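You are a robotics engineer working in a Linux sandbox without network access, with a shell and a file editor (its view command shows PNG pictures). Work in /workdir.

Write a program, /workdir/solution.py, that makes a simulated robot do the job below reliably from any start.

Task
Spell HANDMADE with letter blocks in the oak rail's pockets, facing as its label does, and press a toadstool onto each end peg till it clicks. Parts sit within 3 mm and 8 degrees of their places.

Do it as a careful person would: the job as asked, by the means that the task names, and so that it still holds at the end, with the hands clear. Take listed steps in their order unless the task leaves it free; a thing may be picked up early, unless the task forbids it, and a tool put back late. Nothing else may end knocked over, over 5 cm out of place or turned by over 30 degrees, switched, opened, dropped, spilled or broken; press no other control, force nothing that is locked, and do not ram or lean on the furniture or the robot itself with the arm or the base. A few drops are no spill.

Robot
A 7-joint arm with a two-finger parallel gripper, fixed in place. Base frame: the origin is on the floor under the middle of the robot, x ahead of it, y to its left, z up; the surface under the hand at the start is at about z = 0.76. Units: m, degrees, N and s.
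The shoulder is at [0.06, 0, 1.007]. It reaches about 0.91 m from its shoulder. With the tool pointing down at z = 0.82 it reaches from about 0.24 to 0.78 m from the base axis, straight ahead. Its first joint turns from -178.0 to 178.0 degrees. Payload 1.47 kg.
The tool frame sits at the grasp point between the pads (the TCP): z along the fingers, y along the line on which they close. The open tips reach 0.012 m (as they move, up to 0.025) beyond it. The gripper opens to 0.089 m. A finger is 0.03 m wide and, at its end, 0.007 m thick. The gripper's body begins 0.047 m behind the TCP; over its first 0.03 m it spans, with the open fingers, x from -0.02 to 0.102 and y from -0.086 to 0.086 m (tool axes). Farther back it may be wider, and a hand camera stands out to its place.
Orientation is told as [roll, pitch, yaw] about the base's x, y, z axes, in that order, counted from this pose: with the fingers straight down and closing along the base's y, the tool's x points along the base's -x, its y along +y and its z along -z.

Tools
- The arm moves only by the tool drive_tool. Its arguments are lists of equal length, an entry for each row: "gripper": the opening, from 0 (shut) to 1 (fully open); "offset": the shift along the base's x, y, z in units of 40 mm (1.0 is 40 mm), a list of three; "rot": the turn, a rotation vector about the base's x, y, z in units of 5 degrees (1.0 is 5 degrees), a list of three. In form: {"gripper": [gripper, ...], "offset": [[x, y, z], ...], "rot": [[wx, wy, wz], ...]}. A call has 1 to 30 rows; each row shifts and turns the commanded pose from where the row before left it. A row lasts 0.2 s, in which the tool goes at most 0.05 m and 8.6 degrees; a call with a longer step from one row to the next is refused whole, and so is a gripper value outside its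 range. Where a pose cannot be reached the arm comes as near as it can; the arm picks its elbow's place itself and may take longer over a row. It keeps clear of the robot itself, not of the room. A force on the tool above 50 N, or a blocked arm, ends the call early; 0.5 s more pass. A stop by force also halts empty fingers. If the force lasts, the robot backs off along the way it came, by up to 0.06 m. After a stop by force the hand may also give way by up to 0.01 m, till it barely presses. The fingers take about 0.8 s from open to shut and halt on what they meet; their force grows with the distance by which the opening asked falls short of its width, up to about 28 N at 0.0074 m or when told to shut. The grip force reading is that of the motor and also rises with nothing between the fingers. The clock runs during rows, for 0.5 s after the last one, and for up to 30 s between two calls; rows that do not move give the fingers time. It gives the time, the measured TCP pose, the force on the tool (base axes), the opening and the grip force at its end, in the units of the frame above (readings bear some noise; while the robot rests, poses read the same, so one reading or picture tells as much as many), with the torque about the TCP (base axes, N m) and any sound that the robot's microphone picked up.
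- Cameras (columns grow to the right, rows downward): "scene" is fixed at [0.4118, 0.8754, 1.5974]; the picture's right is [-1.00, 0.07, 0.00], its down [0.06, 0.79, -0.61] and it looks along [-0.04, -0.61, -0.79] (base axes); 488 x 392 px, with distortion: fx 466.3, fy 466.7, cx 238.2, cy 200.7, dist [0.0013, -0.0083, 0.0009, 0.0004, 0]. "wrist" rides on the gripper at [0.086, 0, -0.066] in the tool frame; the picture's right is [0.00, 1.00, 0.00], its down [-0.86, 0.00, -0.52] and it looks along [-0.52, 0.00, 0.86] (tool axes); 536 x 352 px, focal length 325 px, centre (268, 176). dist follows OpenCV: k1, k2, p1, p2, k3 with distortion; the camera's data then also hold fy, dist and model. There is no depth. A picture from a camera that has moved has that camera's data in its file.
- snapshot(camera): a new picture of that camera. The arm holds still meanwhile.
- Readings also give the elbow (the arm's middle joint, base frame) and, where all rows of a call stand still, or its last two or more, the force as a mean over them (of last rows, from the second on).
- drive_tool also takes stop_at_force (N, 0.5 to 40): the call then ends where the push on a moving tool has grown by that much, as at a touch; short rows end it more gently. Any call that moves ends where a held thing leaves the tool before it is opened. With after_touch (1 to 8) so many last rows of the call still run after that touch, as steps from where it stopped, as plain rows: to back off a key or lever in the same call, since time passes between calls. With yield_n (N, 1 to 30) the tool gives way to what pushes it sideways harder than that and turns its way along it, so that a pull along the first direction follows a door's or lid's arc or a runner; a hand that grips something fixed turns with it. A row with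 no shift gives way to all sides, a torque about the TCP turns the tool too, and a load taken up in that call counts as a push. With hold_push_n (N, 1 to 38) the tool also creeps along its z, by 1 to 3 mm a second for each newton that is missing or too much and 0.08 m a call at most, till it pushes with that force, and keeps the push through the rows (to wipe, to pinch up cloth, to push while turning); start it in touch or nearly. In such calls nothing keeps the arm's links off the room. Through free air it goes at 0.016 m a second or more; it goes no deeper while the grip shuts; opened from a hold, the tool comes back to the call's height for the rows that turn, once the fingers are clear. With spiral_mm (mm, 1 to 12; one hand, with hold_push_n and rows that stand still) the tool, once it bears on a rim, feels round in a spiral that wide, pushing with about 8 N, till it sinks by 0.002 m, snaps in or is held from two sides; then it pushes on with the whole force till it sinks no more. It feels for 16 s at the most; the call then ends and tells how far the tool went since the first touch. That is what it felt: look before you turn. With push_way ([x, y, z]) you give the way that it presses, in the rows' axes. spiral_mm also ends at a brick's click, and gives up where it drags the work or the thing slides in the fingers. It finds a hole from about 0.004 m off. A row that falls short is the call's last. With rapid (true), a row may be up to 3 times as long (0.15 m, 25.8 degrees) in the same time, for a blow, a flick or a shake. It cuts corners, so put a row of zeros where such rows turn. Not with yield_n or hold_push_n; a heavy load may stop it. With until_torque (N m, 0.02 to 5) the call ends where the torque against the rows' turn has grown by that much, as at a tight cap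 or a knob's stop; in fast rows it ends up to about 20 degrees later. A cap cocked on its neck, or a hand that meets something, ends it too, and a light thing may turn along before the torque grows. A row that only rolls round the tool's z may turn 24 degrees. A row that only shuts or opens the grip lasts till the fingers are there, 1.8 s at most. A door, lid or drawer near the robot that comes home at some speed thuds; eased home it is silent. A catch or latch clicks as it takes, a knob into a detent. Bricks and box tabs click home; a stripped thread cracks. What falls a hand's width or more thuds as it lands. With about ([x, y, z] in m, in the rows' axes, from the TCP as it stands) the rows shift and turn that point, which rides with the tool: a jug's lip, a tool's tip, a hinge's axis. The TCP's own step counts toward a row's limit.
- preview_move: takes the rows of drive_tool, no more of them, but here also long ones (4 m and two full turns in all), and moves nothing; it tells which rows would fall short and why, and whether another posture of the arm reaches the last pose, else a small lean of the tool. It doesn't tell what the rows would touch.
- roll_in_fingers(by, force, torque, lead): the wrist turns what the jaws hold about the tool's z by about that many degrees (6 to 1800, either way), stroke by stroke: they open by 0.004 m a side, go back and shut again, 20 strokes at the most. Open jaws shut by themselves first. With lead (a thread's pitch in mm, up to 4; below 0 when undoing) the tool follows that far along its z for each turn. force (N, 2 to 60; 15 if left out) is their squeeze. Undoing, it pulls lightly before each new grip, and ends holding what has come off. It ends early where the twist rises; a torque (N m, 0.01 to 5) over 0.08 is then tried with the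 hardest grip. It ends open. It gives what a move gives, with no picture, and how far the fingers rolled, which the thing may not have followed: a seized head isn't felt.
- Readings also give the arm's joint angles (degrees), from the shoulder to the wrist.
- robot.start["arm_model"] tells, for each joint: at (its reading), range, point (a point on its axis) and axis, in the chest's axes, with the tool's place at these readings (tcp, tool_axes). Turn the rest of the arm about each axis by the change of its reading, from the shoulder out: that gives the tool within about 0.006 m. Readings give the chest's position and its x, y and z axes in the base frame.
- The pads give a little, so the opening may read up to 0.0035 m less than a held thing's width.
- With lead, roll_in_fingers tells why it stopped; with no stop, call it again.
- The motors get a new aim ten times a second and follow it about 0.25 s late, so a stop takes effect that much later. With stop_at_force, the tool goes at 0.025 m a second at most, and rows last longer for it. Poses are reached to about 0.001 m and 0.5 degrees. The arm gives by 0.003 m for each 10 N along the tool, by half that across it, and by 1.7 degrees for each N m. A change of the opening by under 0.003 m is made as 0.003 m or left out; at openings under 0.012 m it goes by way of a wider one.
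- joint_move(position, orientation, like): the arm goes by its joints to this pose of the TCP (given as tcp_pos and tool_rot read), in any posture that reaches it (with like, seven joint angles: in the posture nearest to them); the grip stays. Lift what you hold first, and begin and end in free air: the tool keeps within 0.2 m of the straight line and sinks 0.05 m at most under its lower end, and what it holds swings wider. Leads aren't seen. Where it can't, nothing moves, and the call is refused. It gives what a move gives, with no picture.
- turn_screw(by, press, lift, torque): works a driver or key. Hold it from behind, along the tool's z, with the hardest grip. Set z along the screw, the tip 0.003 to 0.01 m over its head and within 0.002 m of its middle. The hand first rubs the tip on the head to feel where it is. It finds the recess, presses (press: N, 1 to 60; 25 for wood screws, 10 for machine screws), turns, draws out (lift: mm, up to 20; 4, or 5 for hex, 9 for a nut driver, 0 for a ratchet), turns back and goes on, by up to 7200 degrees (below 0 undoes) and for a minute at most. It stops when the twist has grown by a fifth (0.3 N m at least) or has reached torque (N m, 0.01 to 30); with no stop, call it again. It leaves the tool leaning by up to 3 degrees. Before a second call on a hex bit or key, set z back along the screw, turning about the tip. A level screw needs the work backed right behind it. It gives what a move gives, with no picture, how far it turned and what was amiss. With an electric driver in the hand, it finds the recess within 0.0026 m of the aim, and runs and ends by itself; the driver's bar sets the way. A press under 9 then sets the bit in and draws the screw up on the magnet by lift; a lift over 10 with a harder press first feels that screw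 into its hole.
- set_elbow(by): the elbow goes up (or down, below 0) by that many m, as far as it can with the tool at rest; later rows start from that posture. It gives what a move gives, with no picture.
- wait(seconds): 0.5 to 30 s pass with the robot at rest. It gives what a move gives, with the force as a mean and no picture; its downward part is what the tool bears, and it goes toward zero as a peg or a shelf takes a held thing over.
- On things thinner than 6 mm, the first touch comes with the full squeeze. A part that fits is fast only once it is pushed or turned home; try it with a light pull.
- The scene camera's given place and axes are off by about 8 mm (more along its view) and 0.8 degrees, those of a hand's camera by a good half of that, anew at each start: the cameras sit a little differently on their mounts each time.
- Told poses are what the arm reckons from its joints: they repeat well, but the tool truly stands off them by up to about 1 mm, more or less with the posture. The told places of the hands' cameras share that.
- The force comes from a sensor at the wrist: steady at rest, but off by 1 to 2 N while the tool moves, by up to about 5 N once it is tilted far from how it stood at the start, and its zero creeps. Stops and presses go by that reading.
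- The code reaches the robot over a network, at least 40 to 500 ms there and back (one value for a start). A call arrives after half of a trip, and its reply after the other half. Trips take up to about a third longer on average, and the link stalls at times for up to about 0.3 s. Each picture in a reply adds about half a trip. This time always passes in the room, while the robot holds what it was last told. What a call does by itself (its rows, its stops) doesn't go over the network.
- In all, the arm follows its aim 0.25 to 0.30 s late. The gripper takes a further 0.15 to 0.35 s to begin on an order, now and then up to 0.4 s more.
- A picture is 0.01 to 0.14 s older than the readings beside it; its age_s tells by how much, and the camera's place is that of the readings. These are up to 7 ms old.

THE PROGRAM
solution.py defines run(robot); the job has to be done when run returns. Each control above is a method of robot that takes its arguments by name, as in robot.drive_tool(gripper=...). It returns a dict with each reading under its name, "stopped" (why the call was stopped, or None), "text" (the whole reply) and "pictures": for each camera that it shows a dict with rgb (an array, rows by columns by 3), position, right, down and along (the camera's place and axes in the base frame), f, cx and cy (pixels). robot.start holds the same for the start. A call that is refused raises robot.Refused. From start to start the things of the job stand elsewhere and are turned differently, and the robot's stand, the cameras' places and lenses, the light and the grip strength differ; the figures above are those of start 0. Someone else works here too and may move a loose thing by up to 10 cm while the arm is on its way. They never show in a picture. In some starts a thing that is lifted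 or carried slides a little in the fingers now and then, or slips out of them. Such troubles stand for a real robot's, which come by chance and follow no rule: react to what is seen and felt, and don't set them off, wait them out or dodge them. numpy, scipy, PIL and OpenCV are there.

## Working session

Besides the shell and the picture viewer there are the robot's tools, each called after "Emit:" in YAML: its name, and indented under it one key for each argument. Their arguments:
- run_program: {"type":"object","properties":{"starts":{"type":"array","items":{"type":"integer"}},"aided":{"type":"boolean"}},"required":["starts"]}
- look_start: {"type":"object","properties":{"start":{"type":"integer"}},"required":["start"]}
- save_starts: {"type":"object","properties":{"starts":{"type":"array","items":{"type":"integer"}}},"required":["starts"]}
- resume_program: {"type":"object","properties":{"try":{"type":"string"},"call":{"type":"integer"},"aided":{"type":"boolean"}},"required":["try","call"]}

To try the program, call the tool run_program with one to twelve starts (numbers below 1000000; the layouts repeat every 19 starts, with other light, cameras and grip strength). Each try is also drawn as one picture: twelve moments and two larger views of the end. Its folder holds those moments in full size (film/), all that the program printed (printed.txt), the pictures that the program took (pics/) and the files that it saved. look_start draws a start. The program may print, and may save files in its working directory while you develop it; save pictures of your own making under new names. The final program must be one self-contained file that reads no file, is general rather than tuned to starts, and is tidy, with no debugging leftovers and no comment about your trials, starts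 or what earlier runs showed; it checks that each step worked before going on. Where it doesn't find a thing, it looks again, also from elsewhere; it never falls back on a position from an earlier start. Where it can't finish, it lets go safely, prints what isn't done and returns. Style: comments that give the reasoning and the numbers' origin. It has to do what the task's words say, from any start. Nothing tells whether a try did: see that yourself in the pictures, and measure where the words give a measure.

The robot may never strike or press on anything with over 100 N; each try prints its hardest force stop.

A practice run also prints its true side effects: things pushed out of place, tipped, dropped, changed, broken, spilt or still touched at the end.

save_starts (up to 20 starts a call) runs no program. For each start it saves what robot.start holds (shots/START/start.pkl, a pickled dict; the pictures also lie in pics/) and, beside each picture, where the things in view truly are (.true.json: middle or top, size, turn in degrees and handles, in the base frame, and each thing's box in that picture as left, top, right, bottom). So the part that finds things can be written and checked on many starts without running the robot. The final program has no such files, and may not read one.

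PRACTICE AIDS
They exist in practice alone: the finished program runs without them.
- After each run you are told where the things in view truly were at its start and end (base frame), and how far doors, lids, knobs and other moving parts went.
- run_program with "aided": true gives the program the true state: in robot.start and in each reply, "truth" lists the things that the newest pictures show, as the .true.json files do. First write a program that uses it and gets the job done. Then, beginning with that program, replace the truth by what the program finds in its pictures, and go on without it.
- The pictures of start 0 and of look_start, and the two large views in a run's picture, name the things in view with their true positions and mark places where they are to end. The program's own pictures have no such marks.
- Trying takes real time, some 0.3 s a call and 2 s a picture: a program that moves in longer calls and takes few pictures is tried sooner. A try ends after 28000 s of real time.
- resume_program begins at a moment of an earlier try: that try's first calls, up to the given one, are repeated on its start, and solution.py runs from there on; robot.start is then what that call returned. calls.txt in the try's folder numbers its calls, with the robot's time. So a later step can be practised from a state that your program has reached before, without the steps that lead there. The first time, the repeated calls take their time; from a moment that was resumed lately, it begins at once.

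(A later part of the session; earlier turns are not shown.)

```bash
cd /workdir && ls && wc -l src/*.py && cat build.sh && cat src/g_plan.py
```

```text
build.sh
chk.py
clean.py
dev_tail.py
e.py
edit.py
exp2.py
exp3.py
exp4.py
exp_survey.py
explib.py
fault_drop.py
fault_mix.py
fault_toad.py
final_032.py
geo.py
good_010.py
held_cands.pkl
lg.py
lib.py
montage.py
mp.py
p1.py
p2.py
p3.py
p4.py
pics
runs
shots
show.py
solution.py
src
src_015
src_018
src_019
src_031
src_032
start0
t1.py
t10.py
t11.py
t12.py
t13.py
t14.py
t15.py
t16.py
t17.py
t18.py
t19.py
t2.py
t20.py
t21.py
t22.py
t23.py
t24.py
t25.py
t26.py
t27.py
t28.py
t29.py
t3.py
t30.py
t31.py
t32.py
t33.py
t34.py
t35.py
t36.py
t37.py
t38.py
t39.py
t4.py
t40.py
t41.py
t42.py
t43.py
t44.py
t45.py
t46.py
t5.py
t6.py
t7.py
t8.py
t9.py
v
   105 src/a2_models.py
    57 src/a3_paints.py
    90 src/a_head.py
   161 src/b_arm.py
   214 src/c_view.py
   151 src/d_rail.py
   287 src/e_parts.py
   250 src/f_scene.py
   251 src/g_plan.py
   489 src/h_job.py
  2055 total
#!/bin/bash
cd /workdir
cat src/a_head.py src/a2_models.py src/a3_paints.py src/b_arm.py src/c_view.py src/d_rail.py src/e_parts.py src/f_scene.py src/g_plan.py src/h_job.py > clean.py
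if [ "$1" = clean ]; then cp clean.py solution.py; else cat clean.py dev_tail.py > solution.py; fi
python3 -c "
import ast;ast.parse(open('solution.py').read())"; wc -l clean.py
# ---------------------------------------------------------------- planning a grasp

PAD = 0.010          # the middle of the pads lies this far beyond the TCP
TRAVEL_HEIGHT = 0.10  # over the table: 13 mm more than a toadstool on its peg, the tallest thing on the way
HOVER = 0.065        # this far back from its grasp, a part is in the middle of the wrist picture
SINK = 0.005         # in laying a part down the tips may come first; it then settles by 3 mm at the most
OUT_OF_REACH = -1.0  # in place of a clearance
# Shifts of the tool along its x and z for awkward grasps: off to one side, or with the very tips.
OFFSETS = ((0, 0), (0.007, 0), (-0.007, 0), (0, -0.007))
# Gripper body, camera and wrist in the tool's frame, from the task's figures and the scene picture.
BODY = [box([-0.02, -0.05, -0.077], [0.02, 0.05, -0.047]), box([0.02, -0.02, -0.10], [0.104, 0.02, -0.047]),
        box([-0.045, -0.065, -0.28], [0.045, 0.065, -0.077])]


def surface(solid, spacing):
    frame, half = solid
    grid = np.stack(np.meshgrid(*(np.linspace(-h, h, int(2 * h / spacing) + 2) for h in half)), -1).reshape(-1, 3)
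    return apply(frame, grid[(abs(grid) > half - 1e-9).any(axis=1)])


@functools.lru_cache(maxsize=None)
def hand_points(opening):
    return np.concatenate([surface(solid, 0.008) for solid in finger_boxes(opening, shape=PADDED_FINGER)]
                          + [surface(solid, 0.02) for solid in BODY])


def clearance(points, obstacles, table):
    """The least distance of the points from the table and the boxes, counted up to 20 mm."""
    least = min(0.02, points[:, 2].min() - table)
    points = points[points[:, 2] < table + TRAVEL_HEIGHT + 0.02]
    for frame, half in obstacles if len(points) else ():
        near = np.linalg.norm(points - frame[:3, 3], axis=1) < norm(half) + 0.02
        if near.any():
            least = min(least, box_distance(points[near], (frame, half)).min())
    return least


def backed(tool, distance):
    return tool @ pose(place=[0, 0, -distance])


def lean_of(frame):
    """Degrees between a frame's z axis and the vertical, be it up or down."""
    return float(np.degrees(np.arccos(min(1.0, abs(frame[2, 2])))))


def lean_cost(tool):
    """Beyond 40 degrees the hand's body comes down among the parts."""
    return (lean_of(tool) + max(0, lean_of(tool) - 40)) / 10


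def lowest(tool, opening):
    return (hand_points(opening) @ tool[2, :3]).min() + tool[2, 3]


def rests(kind, hold, width, more):
    """How a part can be put on the table with level jaws: its axes, up to a turn about the vertical.

    `more` is the number of moves that may follow: with none it has to stand, with one it may
    lie, with two it may also be on its head."""
    closing = hold[:3, 1]
    if not more:
        ups = [UP]
    elif kind == TOADSTOOL:
        # It comes to lie on rim and foot, 71 degrees over; let go at 80 degrees it tips that way too.
        ups = [turn(unit(closing * [1, 1, 0]) * tilt) @ UP for tilt in (71, -71, 80, -80)]
    else:
        ups = [side * axis for axis in np.eye(3)[:2] for side in (1, -1)]
    turns = [levelling(up, UP) for up in ups] + [rot_x(180)] * (more > 1)
    return [axes for axes in turns if abs(axes[2] @ closing) < 0.2 and axes[2] @ hold[:3, 2] < -0.3
            and lowest(resting(kind, axes, (0, 0), 0) @ hold, width) > 0.002 - SINK * bool(more)]


Plan = collections.namedtuple("Plan", "hold width opening goal slot")   # hold: the tool in the part's frame


class Planner:
    """Finds one hold that serves both to pick a part up and to put it down."""

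    def __init__(self, arm, scene):
        self.arm, self.scene = arm, scene

    def raised(self, tool, loaded):
        """The pose lifted, if need be, till the hand and what it holds pass over everything."""
        drop = max(0.05 if loaded else 0.026, tool[2, 3] - lowest(tool, FULL_OPENING))
        return shifted(tool, UP * max(0, self.scene.table + TRAVEL_HEIGHT + drop - tool[2, 3]))

    def room(self, tool, width, opening, obstacles):
        """Clearance of the hand at a pose and on its way there."""
        if not all(map(self.arm.reaches, (tool, self.raised(tool, True), self.raised(backed(tool, HOVER), False)))):
            return OUT_OF_REACH
        stations = [(tool, width)] + [(backed(tool, distance), opening) for distance in (0, 0.015, 0.035, HOVER)]
        points = np.concatenate([apply(frame, hand_points(gap)) for frame, gap in stations])
        return clearance(points, obstacles, self.scene.table)

    def over_clutter(self, tool):
        """Share of the hand that hangs low over anything but bare cloth, where unknown things may stand."""
        points = apply(tool, hand_points(FULL_OPENING))
        return np.mean((points[:, 2] < self.scene.table + 0.07) & ~self.scene.on_cloth(points))

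    def grasps(self, part, leans, offsets):
        """Tool poses with the pads on the part and the tips off the table, as (cost, tool, width)."""
        axes, middle, cap = part.frame[:3, :3], part.frame[:3, 3], []
        if part.kind == TOADSTOOL:
            # From above, the pads can take only the cap's drum, or the foot of one that has tumbled.
            # An upturned cap pops up between them, so there they take the foot's very end.
            slanted, upturned = lean_of(part.frame) > 10, axes[2, 2] < -0.5
            level = unit(np.cross(UP, axes[:, 2])) if slanted else axes[:, 0]
            handles = [(2 * CAP_RADIUS, 0.003)] + [(0.022, -0.018)] * int(axes[2, 2] < 0.5)
            handles = [(0.022, -0.023)] if upturned else handles
            closings = [(turn(axes[:, 2] * a) @ level, width, middle + z * axes[:, 2])
                        for a in range(0, 360, 180 if slanted else 20) for width, z in handles]
            cap = solids(part.kind, shifted(part.frame, UP * SUNK * upturned))[:-1]
        else:
            # The pads take the half that is to be the upper one, so the tips stay clear of the rail.
            upper = middle + 0.0135 * (axes[:, 2] if axes[2, 2] > -0.5 else UP)
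            closings = [(side * axes[:, k], BLOCK[k], upper if k < 2 else middle) for k in range(3) for side in (1, -1)]
        for (closing, width, pad), lean, (x, z) in itertools.product(closings, leans, offsets):
            if abs(closing[2]) > 0.65:
                continue
            along = turn(closing * lean) @ unit(closing * closing[2] - UP)
            tool = pose(np.column_stack([np.cross(closing, along), closing, along]), pad - PAD * along)
            # 2.5 mm nearer to the camera, a block's far edge is in the picture too.
            tool = tool @ pose(place=[x - 0.0025 * (part.kind != TOADSTOOL), 0, z])
            tool = shifted(tool, UP * max(0, self.scene.table + 0.004 - lowest(tool, width)))
            across, _, ahead = apply(inverse(tool), pad)
            if abs(across) > 0.012 or ahead > fingertip(width) - 0.005:
                continue
            if not cap or width > CAP_RADIUS * 1.5 or clearance(apply(tool, hand_points(width)), cap,
                                                                self.scene.table) > 0.002:
                yield lean_cost(tool) + 300 * np.hypot(x, z), tool, width

    def holds(self, part, grasps):
        """Those of the grasps that are clear where the part is now, as (cost, hold, width, opening)."""
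        obstacles, found = self.scene.obstacles(part), []
        for cost, tool, width in grasps:
            # Something unseen may be in the way: another lean is tried first, then another pair of faces.
            failed = [other for other in self.scene.failed_grasps
                      if norm((tool - other)[:3, 3]) < 0.025 and abs(tool[:3, 1] @ other[:3, 1]) > 0.9]
            if len(failed) >= 3:
                continue
            cost += 10 * self.over_clutter(tool) + sum(1 + 2 * (turn_between(tool, other) < 8) for other in failed)
            # 8 mm of play on each side, or less where the neighbours stand close.
            for play in (0.016, 0.012, 0.008):
                room = self.room(tool, width, width + play, obstacles)
                if room > 0.002:
                    tight = (0.016 - play) * 200 + 500 * max(0, 0.007 - room)
                    found.append((cost + tight, inverse(part.frame) @ tool, width, width + play))
                if room > 0.007 or room == OUT_OF_REACH:
                    break
        return found

    def workable(self, part, options):
        """Of the (cost, plan), those whose way down is clear too, the cheapest first."""
        obstacles, refused = self.scene.obstacles(part), []
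        for _, plan in sorted(options, key=lambda option: option[0]):
            ends = part.frame @ plan.hold, plan.goal @ plan.hold
            if any(norm((a - b)[:3, 3]) < 0.02 and turn_between(a, b) < 4 for a in ends for b in refused):
                continue
            end = shifted(ends[1], UP * SINK * (plan.goal[2, 2] < 0.9))
            if self.room(end, plan.width, plan.width + 0.012, obstacles) < 0.002:
                continue
            # A leaning hand may bring the wrist to its stops, which only the robot itself knows well.
            for tool in ends:
                if lean_of(tool) > 12 and not self.arm.could_go(self.raised(tool, True), tool, backed(tool, HOVER)):
                    refused.append(tool)
                    break
            else:
                yield plan
            if len(refused) > 30:
                return

    def upright_holds(self, part):
        return self.holds(part, self.grasps(part, range(-30, 31, 5), [(0, 0)])) if part.frame[2, 2] > 0.9 else []

    def homeward(self, part, home):
        options = [(cost, Plan(*hold, home, None)) for cost, *hold in self.upright_holds(part)]
        return next(self.workable(part, options), None)

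    def direct(self, part, slot):
        """Straight to its place on the rail."""
        rail, options = self.scene.rail, []
        for cost, hold, width, opening in self.upright_holds(part):
            for yaw in range(0, 360, 20) if part.kind == TOADSTOOL else (0,):
                goal = rail @ SLOTS[slot][1] @ pose(rot_z(yaw))
                # The camera should stand over the rail, where bare pockets or an end show the rail's place.
                camera_side = (inverse(rail) @ goal @ hold)[0, 0]
                wanted = np.sign(SLOTS[slot][1][0, 3]) if part.kind == TOADSTOOL else 1
                extra = 3 * (1 - abs(camera_side)) + 0.7 * (1 - wanted * camera_side)
                options.append((cost + extra, Plan(hold, width, opening, goal, slot)))
        return next(self.workable(part, options), None)

    def free_spots(self, part, count=8):
        """Bare cloth within easy reach as (cost, place): near the part, and well away from other things."""
        disc = lathe([(0.012, 0), (0.026, 0), (0.04, 0)], 12)
        bearing = heading(part.frame[:3, 3] - self.arm.shoulder)
        spots = np.array([self.arm.shoulder * [1, 1, 0] + rot_z(bearing + a) @ [r, 0, self.scene.table + 0.02]
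                          for r in np.arange(0.34, 0.63, 0.02) for a in np.arange(-90, 91, 2.0)])
        spots = spots[self.scene.on_cloth(spots[:, None] + disc).mean(axis=1) > 0.97]
        room = np.min([box_distance(spots, solid) for solid in self.scene.obstacles(part)], axis=0)
        costs = 6 * np.linalg.norm(spots - part.frame[:3, 3], axis=1) + 100 * np.maximum(0, 0.075 - room)
        chosen = []
        for k in np.argsort(costs):
            if len(chosen) < count and room[k] > 0.04 and all(norm(spots[k] - s) > 0.04 for _, s in chosen):
                chosen.append((costs[k], spots[k]))
        return chosen

    def ways_down(self, part, holds, more):
        """Plans for putting the part on a free spot."""
        spots, options = self.free_spots(part), []
        for cost, hold, width, opening in holds:
            for axes, (spot_cost, spot) in itertools.product(rests(part.kind, hold, width, more), spots):
                # Standing, it is best turned as it will be in the rail. Lying, it is best across the
                # arm's reach: the wrist is then neither too near nor too far when the hand leans.
                across = heading(spot - self.arm.shoulder) + 90 - heading(axes[:, 2])
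                best, weight = (across, 4) if more else (heading(self.scene.rail[:3, 0]), 1)
                for off in range(0, 360, 30):
                    goal = resting(part.kind, rot_z(best + off) @ axes, spot, self.scene.table)
                    extra = spot_cost + lean_cost(goal @ hold) + weight * abs(np.sin(np.radians(off)))
                    options.append((cost + extra, Plan(hold, width, opening, goal, None)))
        return self.workable(part, options)

    def route(self, part, more):
        """The first move of a row of 1 + `more` that leave the part standing on a free spot."""
        grasps = [(cost, tool, width) for cost, tool, width in self.grasps(part, range(-70, 71, 5), OFFSETS)
                  if rests(part.kind, inverse(part.frame) @ tool, width, more)]
        holds = sorted(self.holds(part, grasps), key=lambda hold: hold[0])[:80]
        here, dead_ends = part.frame, []
        for plan in self.ways_down(part, holds, more):
            if any(norm((plan.goal - end)[:3, 3]) < 0.02 and turn_between(plan.goal, end) < 45 for end in dead_ends):
                continue
            part.frame = plan.goal
            onward = not more or self.route(part, more - 1)
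            part.frame = here
            if onward:
                return plan
            dead_ends.append(plan.goal)
            if len(dead_ends) > 10:
                break
        return None

    def detour(self, part):
        """The shortest route comes first, so each move brings the end nearer."""
        routes = (self.route(part, more) for more in range(1 if part.frame[2, 2] > 0.9 else 3))
        return next(filter(None, routes), None)

    def way_back(self):
        """Somewhere to put the held part down as it is held."""
        part, width = self.scene.held, round(self.arm.width, 3)
        held = [(0, inverse(self.scene.in_hand), width, width + 0.012)]
        return next((plan for more in range(3) for plan in self.ways_down(part, held, more)), None)
```

```bash
cd /workdir && cat src/h_job.py && diff -r src src_032
```

```text
# ---------------------------------------------------------------- the job

# Survey views as (x, y in the rail's frame, bearing against the rail, pitch, distance). The far ones
# overlap along the rail and beyond its ends; the near ones, from three sides, calibrate the camera.
SURVEY = [(0.40, -0.04, 0, 28, 0.34), (0.14, 0, 0, 31, 0.19), (0.07, -0.04, 0, 28, 0.36), (-0.12, 0, 0, 31, 0.19),
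          (-0.25, -0.04, 0, 28, 0.36), (0, -0.035, 50, 40, 0.26), (0.14, 0, -90, 25, 0.24),
          (0.20, -0.04, 180, 28, 0.36), (-0.08, -0.04, 180, 28, 0.36), (-0.14, 0, 180, 31, 0.19),
          (-0.38, -0.02, 180, 28, 0.34)]
FARTHER = [(way * x, y, 90, 25, 0.34) for y, way in ((-0.16, 1), (0.18, -1)) for x in (-0.45, -0.15, 0.15, 0.45)]
ROUNDS = 3           # over all places, each ending with a look at the sign
TRIES = 7            # for each place: turning a block that stands on its head takes three of them
TOUCH = 3.5          # N: just over the 2 N by which the force reading is off while the tool moves
TILT = (6.0, 9.5)    # degrees along and across a block: each lifts the next bottom corner by 3.6 mm


class Misfit(Trouble):
    """What is felt on the rail isn't what was expected, so the rail has to be measured anew."""


class Job:
    def __init__(self, robot):
        self.robot = robot
        self.arm = Arm(robot)
        self.scene = Scene(self.arm)
        self.planner = Planner(self.arm, self.scene)
        self.clicked = {}            # for each peg, whether a toadstool was heard to go home on it
        self.homes = {}              # where the blocks stood that the word has no use for

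    # ------------------------------------------------------------ moving and looking

    def move(self, *frames, **options):
        """A move that is meant to touch nothing."""
        stopped = self.arm.go(*frames, **options)
        self.check_hold()
        if stopped:
            raise Trouble(stopped)

    def feel(self, *frames, force=TOUCH, step=0.002):
        """A slow move that ends at a touch; tells whether it did."""
        stopped = self.arm.go(*frames, step=step, stop_at_force=force)
        self.check_hold()
        return bool(stopped)

    def check_hold(self):
        scene = self.scene
        if scene.held and (self.arm.width < 0.012 or "left" in str(self.arm.reply["stopped"])):
            scene.let_go()
            raise Trouble("it slipped out of the fingers")

    def straighten(self):
        """A move by the joints may sag by 0.05 m, so it starts from that much higher than a travel."""
        rise = self.scene.table + TRAVEL_HEIGHT + 0.11 - self.arm.tool[2, 3]
        if rise > 0:
            with contextlib.suppress(FellShort):
                self.move(shifted(self.arm.tool, UP * rise), step=0.03)
        self.arm.straighten()
        self.check_hold()

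    def travel(self, goal, opening=None):
        """Up, across over everything, and down to the goal; from the plain posture if it won't go from this one."""
        def across():
            here, loaded = self.arm.tool, self.scene.held is not None
            way = [self.planner.raised(here, loaded), self.planner.raised(goal, loaded), goal]
            way = [b for a, b in zip([here] + way, way) if not np.allclose(a, b)]
            self.move(*way, opening=opening, step=0.03 if loaded else ROW_SHIFT)

        # Over many moves the upper arm rolls round; from about 150 degrees on it meets the robot's body.
        if abs(self.arm.reply["joint angles"][2]) > 110 and not self.scene.held:
            self.straighten()
        try:
            across()
        except FellShort:
            self.straighten()
            across()

    def go_to_see(self, target, bearings, pitch, distance):
        """Bring the camera to the nearest pose in reach from which it sees the target like this."""
        outward = rot_z(heading(target - self.arm.shoulder))
        options = []
        swings, tips, leans = (0, 15, -15, 30, -30), (0, 10, -10), range(0, 41, 10)
        for bearing, swing, tip, lean in itertools.product(bearings, swings, tips, leans):
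            tool = camera_aim(np.zeros(3), bearing + swing, pitch + tip, distance)
            tool = shifted(pose(turn(outward @ [0, -lean, 0])) @ tool, target)
            tool = self.planner.raised(tool, self.scene.held is not None)
            if self.arm.reaches(tool, 0.015):
                way = abs(self.arm.polar(tool) - self.arm.polar(self.arm.tool))[5] / 30
                options.append((abs(swing) + abs(tip) + 0.8 * lean + way, tool))
        if options:
            with contextlib.suppress(FellShort):
                self.travel(min(options, key=lambda option: option[0])[1], None if self.scene.held else FULL_OPENING)
                return True
        return False

    def see(self, target, bearings, pitch, distance):
        return self.scene.look() if self.go_to_see(target, bearings, pitch, distance) else None

    def survey_views(self, rail, stations):
        for x, y, bearing, pitch, distance in stations:
            if self.go_to_see(apply(rail, [x, y, 0]), [heading(rail[:3, 0]) + bearing], pitch, distance):
                yield self.scene.picture()

    def rough_rail(self):
        """The rail to within a few centimetres, its -y side toward the robot."""
        level = self.scene.table + RAIL[2]
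        score, rail = search_rail(View(self.robot.snapshot(camera="scene")["pictures"]["scene"]), level)
        for bearing in (60, 20, -20, -60, 100, -100):
            if score > 0.55:
                return rail if apply(inverse(rail), self.arm.shoulder)[1] < 0 else rail @ pose(rot_z(180))
            if self.go_to_see(rot_z(bearing) @ [0.6, 0, level], [bearing], 30, 0.4):
                score, rail = search_rail(self.scene.picture(), level)
        raise Trouble("the rail wasn't found")

    def survey(self):
        """Find the rail, the camera's mount, the label's side and the parts."""
        self.straighten()
        scene, rail = self.scene, self.rough_rail()
        for view in self.survey_views(rail, [(0, 0, 0, 28, 0.36)]):
            _, rail = match_rail(view, rail, 0.07, np.arange(-6, 6.1, 1.0), 0.002, margin=0.007)
        views = list(self.survey_views(rail, SURVEY))
        # The second pass sights the rail through the corrected camera, which leaves little to mistake.
        for _ in range(2):
            rail, mount, agreeing = calibrate(views, count_pockets(views, rail))
        if agreeing < 5:
            raise Trouble("the rail wasn't seen well enough")
        scene.mount, scene.table = mount, rail[2, 3] - RAIL[2]
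        scene.rail = rail = self.label_side(views, rail)
        for view in views:
            scene.follow_parts(view)
        self.homes = {part.kind: part.frame for part in scene.parts if part.kind not in (*WORD, TOADSTOOL)}

    def label_side(self, views, rail):
        """The rail's frame with the label on its -y side."""
        contrasts = [label_contrast(views, rail, -1), None]
        if contrasts[0] is None or contrasts[0] < 0.15:
            more = list(self.survey_views(rail, [(0, -0.035, 90, 45, 0.26), (0, 0.035, -90, 45, 0.26)]))
            contrasts = [label_contrast(views + more, rail, side) for side in (-1, 1)]
        front, back = (0.15 if contrast is None else contrast for contrast in contrasts)
        return rail if front >= back else rail @ pose(rot_z(180))

    def find_rail_again(self):
        """Pockets look all alike, so the views take in both ends, on the side that the fingers don't hide."""
        scene, pitch = self.scene, POCKET_X[1] - POCKET_X[0]
        views = list(self.survey_views(scene.rail, [(0.16, 0, 180, 25, 0.36), (0, -0.04, -90, 25, 0.38),
                                                    (-0.16, 0, 0, 25, 0.36)]))
        in_hand = solids(scene.held.kind, scene.held.frame) if scene.held else []
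        guesses = [scene.rail] + [match_rail(view, scene.rail, 0.14, np.arange(-45, 45.1, 1.5), 0.003, in_hand)[1]
                                  for view in views]
        fits = [scene.fit_rail(views, guess @ pose(place=[x, 0, 0]), (7, 5, 3, 2))
                for guess in guesses for x in (0, pitch, -pitch)]
        best = max(fits, key=lambda fitted: fitted.worth)
        if best.agreeing.sum() <= 0.45 * len(best.agreeing):
            raise Trouble("the rail wasn't found again")
        scene.move_rail(best.frame)
        scene.rail_lost = False

    def search(self, kind, stations, near):
        """Look from one station after the other till no part of this kind is missing."""
        scene, examined = self.scene, []
        for view in self.survey_views(scene.rail, stations if scene.lacks(kind) else ()):
            scene.follow_parts(view)
            for place in sorted(paint_patches(view, kind, scene.table, scene.solids()), key=lambda p: norm(p - near)):
                if scene.lacks(kind) and all(norm(place - other) > 0.035 for other in examined):
                    examined.append(place)
                    self.examine(kind, place)
            if not scene.lacks(kind):
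                return

    def round_up(self):
        """What has just gone missing may now be in the hand's way, so it is looked for before any grasp."""
        scene = self.scene
        for _ in range(5):
            if scene.rail_lost:
                self.find_rail_again()
            if scene.strays:
                kind, place = scene.strays.pop(0)
                x, y, _ = apply(inverse(scene.rail), place)
                self.search(kind, [(x, y, 0, 20, 0.3), (x, y, 180, 20, 0.3), (x, y, 90, 20, 0.38)], place)

    def examine(self, kind, place):
        """Two near pictures from different sides give a part's pose, however it lies."""
        outward, views = heading(place - self.arm.shoulder), []
        for bearing in (outward - 55, outward + 55):
            view = self.see(place, [bearing], 30, 0.21)
            views += [view] if view else []
            if not self.scene.lacks(kind):
                return
        if views:
            self.scene.identify(kind, views, place)

    def learn_facing(self, part):
        """H and N look alike from both sides on top, and a lying block may hide a letter: see its other faces."""
        sides = [heading(part.frame[:3, k]) for k in (1, 2) if abs(part.frame[2, k]) < 0.8]
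        either_end = [[side, side + 180] for side in sides]
        for bearings in either_end + [[side + turned] for side in sides for turned in (20, 200)]:
            if not part.facing_known and part in self.scene.parts:
                self.see(part.frame[:3, 3], bearings, 45, 0.2)
        if part not in self.scene.parts:
            raise Trouble("it isn't where it was")

    # ------------------------------------------------------------ handling

    def pick(self, part, plan):
        scene, planned = self.scene, part.frame
        self.travel(backed(planned @ plan.hold, HOVER), plan.opening)
        view = scene.look()
        tool = part.frame @ plan.hold
        if part.seen_in is not view:
            scene.failed_grasps.append(tool)
            if part in scene.parts:
                scene.lose(part)
        if scene.strays or norm((planned - part.frame)[:3, 3]) > 0.008 or turn_between(planned, part.frame) > 15:
            raise Trouble("things aren't as they were last seen")
        if self.planner.room(tool, plan.width, plan.opening, scene.obstacles(part)) < 0:
            raise Trouble("there is no room for the fingers")
        if not self.feel(backed(tool, HOVER - 0.01), tool, step=0.005):
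            self.arm.grip(0)
            if abs(self.arm.width - plan.width + 0.001) < 0.003 and scene.take(part):
                part.slot, scene.failed_grasps = None, []
                return self.move(self.planner.raised(self.arm.tool, True), step=0.015)
            scene.held = None
            self.arm.grip(plan.opening)
        scene.failed_grasps.append(tool)
        self.move(backed(self.arm.tool, HOVER))
        scene.look()
        raise Trouble("the fingers didn't close on it as they should")

    def holding(self, frame):
        """The tool's pose that brings the held part to this one."""
        return frame @ inverse(self.scene.in_hand)

    def release(self, goal, slot=None):
        """Open, draw back, and see whether the part still stands at its goal."""
        scene, part = self.scene, self.scene.held
        place = inverse(scene.rail) @ goal
        scene.held, part.frame, part.distance = None, goal, np.inf
        self.arm.grip(self.arm.width + 0.013)
        self.move(backed(self.arm.tool, HOVER), step=0.015)
        view = scene.picture()
        scene.follow_rail(view)
        goal = goal if slot is None else scene.rail @ place
        settling = ON_TABLE if goal[2, 2] > 0.9 or part.kind != TOADSTOOL else freedom((6, 6, 0.5), (8, 8, 10))
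        frame, share, _ = fit_part([view], part.kind, goal, settling, (7, 5, 3, 2), scene.obstacles(part))
        # Touch has shown it to be home. Had it come up again onto the rim, it would seem 7 mm off.
        if share < 0.45 or (slot is not None and norm((frame - goal)[:3, 3]) > 0.0045):
            scene.lose(part)
            raise Trouble("it doesn't stand as it should")
        part.frame, part.slot = frame if slot is None else goal, slot
        part.read(view, scene.obstacles(part))

    def come_over(self, place, height):
        """Bring the held part to just over a pose, given as a function since rail and hold get measured anew."""
        self.travel(self.planner.raised(self.holding(place(height)), True))
        self.scene.look()
        if self.scene.rail_lost:
            self.find_rail_again()
            self.travel(self.planner.raised(self.holding(place(height)), True))
            self.scene.look()
        if self.feel(self.holding(place(height + 0.02)), self.holding(place(height)), step=0.005):
            raise Misfit("something is in the way")
        self.scene.look()
        if self.scene.rail_lost:
            raise Trouble("the rail isn't where it was")

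    def set_down(self, plan):
        self.come_over(lambda height: shifted(plan.goal, UP * height), 0.008)
        # The touch decides: in an awkward hold the picture may have the part's height wrong.
        self.feel(self.holding(shifted(plan.goal, UP * -0.025)))
        self.release(plan.goal)

    def insert(self, plan):
        """Set a block into its pocket, one bottom corner first.

        The pocket leaves 0.8 mm on each side, about what the arm misses by. Tilted, the block has
        over 2 mm to spare; its corner then finds the pocket's, and it is stood up there."""
        scene, part = self.scene, self.scene.held

        def tilted(signs, tilt, outward, height):
            seat = scene.rail @ SLOTS[plan.slot][1]
            corner = np.array([*signs, -1]) * BLOCK / 2
            axes = rot_y(signs[0] * tilt * TILT[0]) @ rot_x(-signs[1] * tilt * TILT[1])
            return seat @ pose(axes, corner - axes @ corner + [*(signs * outward), POCKET[2] + height])

        def merit(signs):
            tool = self.holding(tilted(signs, 1, 0, -0.003))
            room = self.planner.room(tool, plan.width, plan.width, scene.obstacles(part))
            return min(room, 0.004) * 100 + min(self.arm.slack(tool)[1], 0.06) * 5 - lean_of(tool) / 100

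        signs = max((np.array(s) for s in itertools.product((-1, 1), repeat=2)), key=merit)
        inward = np.array([-0.002, -0.0015])
        self.come_over(lambda height: tilted(signs, 1, inward, height), 0.008)
        for _ in range(3):
            # The corner dips in by 3.4 mm before the raised edges touch the rim.
            self.move(self.holding(tilted(signs, 1, inward, 0.004)), step=0.002)
            self.feel(self.holding(tilted(signs, 1, inward, -0.006)), step=0.0012)
            depth = max(scene.foot_height() + 0.0006, -0.004)
            # 1.4 mm is the play and a little more: the arm or the loose rail gives by the rest.
            way = [tilted(signs, tilt, 0.0014, depth) for tilt in np.linspace(1, 0, 6)]
            self.move(*map(self.holding, way), step=0.0015)
            way = [tilted(signs, 0, 0.0003, height) for height in (depth - 0.002, -POCKET[2] - 0.004)]
            self.feel(*map(self.holding, way), force=6)
            if scene.foot_height() < min(depth - 0.005, 0.004 - POCKET[2]):
                return self.release(scene.rail @ SLOTS[plan.slot][1], plan.slot)
            if scene.foot_height() > depth - 0.003:
                scene.foot_touches(0)
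            self.move(shifted(self.arm.tool, UP * (0.008 - scene.foot_height())), step=0.004)
            self.move(self.holding(tilted(signs, 1, inward, 0.008)), step=0.004)
            scene.look()
        raise Misfit("it didn't go into its pocket")

    def press_on(self, plan):
        """Feel a toadstool onto its peg and press it home."""
        scene, yawed = self.scene, plan.goal[:3, :3]

        def over_peg(height, offset=(0, 0)):
            return pose(yawed, apply(scene.rail @ SLOTS[plan.slot][1], [*offset, height]))

        self.come_over(over_peg, PEG_HEIGHT + 0.007)
        clicks = self.arm.clicks
        # The peg's chamfer takes up 1 mm, so tries 1.5 mm apart leave no gaps.
        for k, offset in enumerate(np.r_[[[0, 0]] * 2, lathe([(0.0015, 0)], 6)[:, :2], lathe([(0.003, 0)], 12)[:, :2]]):
            self.move(self.holding(over_peg(PEG_HEIGHT + 0.003, offset)), step=0.002)
            if not self.feel(self.holding(over_peg(-0.008, offset)), force=5, step=0.0015):
                raise Misfit("there is nothing under it")
            if scene.foot_height() < PEG_HEIGHT / 2:
                break
            scene.foot_touches(PEG_HEIGHT)
            self.move(shifted(self.arm.tool, UP * 0.006), step=0.003)
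            if k == 0:
                scene.look()
        else:
            raise Misfit("it didn't find its peg")
        self.clicked[plan.slot] = self.arm.clicks > clicks or self.press()
        self.release(over_peg(0), plan.slot)

    def press(self):
        """Push down till a click is heard, and let off again; tells whether it was.

        The arm gives, so each step of 2.5 mm adds 4 to 8 N. Push fits take 24 N at the most, and
        one that is nearly home has 2 mm to go: beyond that the cap is sliding in the fingers."""
        arm, clicks, level, steps = self.arm, self.arm.clicks, self.arm.tool[2, 3], 0
        while arm.clicks == clicks and arm.push < 30 and level - arm.tool[2, 3] < 0.006 and steps < 12:
            steps += 1
            arm.nudge(UP * -0.0025)
        arm.nudge(UP * 0.0025 * (steps - 1))
        return arm.clicks > clicks

    def press_on_top(self, part):
        """Shut fingers can push harder than a grip on the cap holds."""
        top = apply(part.frame, [0, 0, TOP_Z])
        outward = rot_z(heading(top - self.arm.shoulder))
        leaned = (outward @ rot_y(-lean) @ rot_z(-90) @ DOWN for lean in range(0, 31, 5))
        tools = (pose(axes, top - axes[:, 2] * fingertip(0)) for axes in leaned)
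        tool = next((t for t in tools if self.arm.reaches(self.planner.raised(t, False))), None)
        if tool is None:
            raise Trouble("it is out of reach")
        self.travel(shifted(tool, UP * 0.015), 0)
        self.clicked[part.slot] = self.feel(shifted(tool, UP * -0.006)) and self.press()
        self.move(shifted(self.arm.tool, UP * 0.02))

    def put_back(self):
        """Be rid of a held part without dropping it: on a free spot or, failing that, right below."""
        scene = self.scene
        for _ in range(3):
            with contextlib.suppress(Trouble, self.robot.Refused):
                if scene.held and scene.rail_lost:
                    self.find_rail_again()
                plan = scene.held and self.planner.way_back()
                if plan:
                    self.set_down(plan)
        if scene.held:
            with contextlib.suppress(Trouble):
                self.feel(shifted(self.arm.tool, UP * (scene.table - self.arm.tool[2, 3])), step=0.004)
        if scene.held:
            scene.let_go()
            self.arm.grip(self.arm.width + 0.013)
            with contextlib.suppress(Trouble):
                self.move(backed(self.arm.tool, HOVER), step=0.015)

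    # ------------------------------------------------------------ the whole

    def done(self, slot):
        part = self.scene.seated(slot)
        return part is not None and (part.kind != TOADSTOOL or self.clicked.get(slot, False))

    def fill(self, slot):
        """One try at a place; a part that can't go there at once is first put where it can."""
        kind, scene = SLOTS[slot][0], self.scene
        self.round_up()
        if not scene.seated(slot) and not scene.loose(kind):
            self.search(kind, SURVEY + FARTHER, scene.rail[:3, 3])
        if self.done(slot):
            return
        if scene.seated(slot):
            return self.press_on_top(scene.seated(slot))
        if not scene.loose(kind):
            raise Stuck("none was found")
        # Of two alike, one that lies on the rail is cleared first, else the nearer one is taken.
        place = (scene.rail @ SLOTS[slot][1])[:3, 3]
        for part in sorted(scene.loose(kind), key=lambda p: (p.frame[2, 3] < place[2] - 0.01,
                                                             norm(p.frame[:3, 3] - place))):
            self.learn_facing(part)
            plan = (part.facing_known and self.planner.direct(part, slot)) or self.planner.detour(part)
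            if plan:
                self.pick(part, plan)
                place_it = self.set_down if plan.slot is None else self.press_on if kind == TOADSTOOL else self.insert
                return place_it(plan)
        # It may lie otherwise than it seemed to, so it is measured anew for the next round.
        for part in scene.loose(kind):
            scene.lose(part)
        raise Stuck("no grasp was found")

    def restore(self, kind):
        """One move toward standing a spare block that was knocked over where it stood before."""
        self.round_up()
        for part in self.scene.loose(kind)[:1]:
            self.learn_facing(part)
            plan = self.planner.homeward(part, self.homes[kind]) or self.planner.detour(part)
            if plan:
                self.pick(part, plan)
                return self.set_down(plan)
        raise Stuck("it can't be stood up again")

    def tidy(self):
        for kind, home in self.homes.items():
            toppled = any(part.frame[2, 2] < 0.9 for part in self.scene.loose(kind))
            for _ in range(TRIES * toppled):
                back = any(np.allclose(part.frame[:3, 2:], home[:3, 2:], atol=0.01) for part in self.scene.loose(kind))
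                if back or not self.attempt(kind, self.restore, kind):
                    break

    def inspect(self):
        """Read the sign from the label's side; what is missing or faces away is to be done again."""
        scene = self.scene
        for x in (0.16, 0, -0.16):
            self.see(apply(scene.rail, [x, 0, 0.02]), [heading(scene.rail[:3, 1])], 45, 0.24)
            if scene.rail_lost:
                self.find_rail_again()
        for part in scene.parts:
            if part.slot is not None and part.kind != TOADSTOOL and turn_between(part.frame, scene.rail) > 90:
                part.slot = None

    def work(self):
        for _ in range(ROUNDS):
            if self.scene.rail is None:
                self.attempt("rail", self.survey)
        if self.scene.rail is None:
            return
        # The word comes first; the second pass adds the pegs.
        for slots in (range(len(WORD)), range(len(SLOTS))):
            for _ in range(ROUNDS):
                for slot in slots:
                    for _ in range(TRIES):
                        if self.done(slot) or not self.attempt(SLOTS[slot][0], self.fill, slot):
                            break
                self.attempt("sign", self.inspect)
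                if all(map(self.done, slots)):
                    break
        self.attempt("table", self.round_up)
        self.tidy()

    def attempt(self, what, step, *arguments):
        """Runs a step and leaves the hand empty; tells whether another try is worth while."""
        try:
            step(*arguments)
        except (Trouble, self.robot.Refused) as trouble:
            print(f"{what}: {trouble}")
            self.scene.rail_lost |= isinstance(trouble, Misfit)
            self.put_back()
            return not isinstance(trouble, Stuck)
        return True

    def finish(self):
        """Leave the hand empty and well back from the sign, and say how things stand."""
        rail = self.scene.rail
        self.put_back()
        with contextlib.suppress(Trouble, self.robot.Refused):
            self.move(self.planner.raised(self.arm.tool, True))
            if rail is not None:
                self.go_to_see(rail[:3, 3], [heading(rail[:3, 1])], 30, 0.42)
        left = [f"{kind} (place {slot + 1})" for slot, (kind, _) in enumerate(SLOTS) if not self.done(slot)]
        print("Not done: " + ", ".join(left) if left else "HANDMADE is spelt and both toadstools have clicked home.")


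def run(robot):
    job = Job(robot)
    try:
        job.work()
    finally:
        job.finish()
diff -r src/a2_models.py src_032/a2_models.py
22d21
< SUNK = 0.004      # on its head it settles this far into the cloth, and it comes up again when it is gripped
82c81
<     """The points that a part can rest on."""
---
>     """The points that a part can rest on. On its head, a toadstool rests 4 mm short of its dome's top."""
85c84
<     return np.minimum(np.concatenate([CAP_HULL, STEM_HULL]), [1, 1, TOP_Z - SUNK])
---
>     return np.minimum(np.concatenate([CAP_HULL, STEM_HULL]), [1, 1, TOP_Z - 0.004])
diff -r src/f_scene.py src_032/f_scene.py
138,139d137
<         if part.kind == TOADSTOOL:      # it is SUNK no longer
<             part.frame = shifted(part.frame, UP * max(0, self.table - apply(part.frame, CAP_HULL)[:, 2].min()))
diff -r src/g_plan.py src_032/g_plan.py
106,107c106
<             # An upturned cap pops up between them, so there they take the foot's very end.
<             slanted, upturned = lean_of(part.frame) > 10, axes[2, 2] < -0.5
---
>             slanted = lean_of(part.frame) > 10
110d108
<             handles = [(0.022, -0.023)] if upturned else handles
113c111
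<             cap = solids(part.kind, shifted(part.frame, UP * SUNK * upturned))[:-1]
---
>             cap = solids(part.kind, part.frame)[:-1]
```

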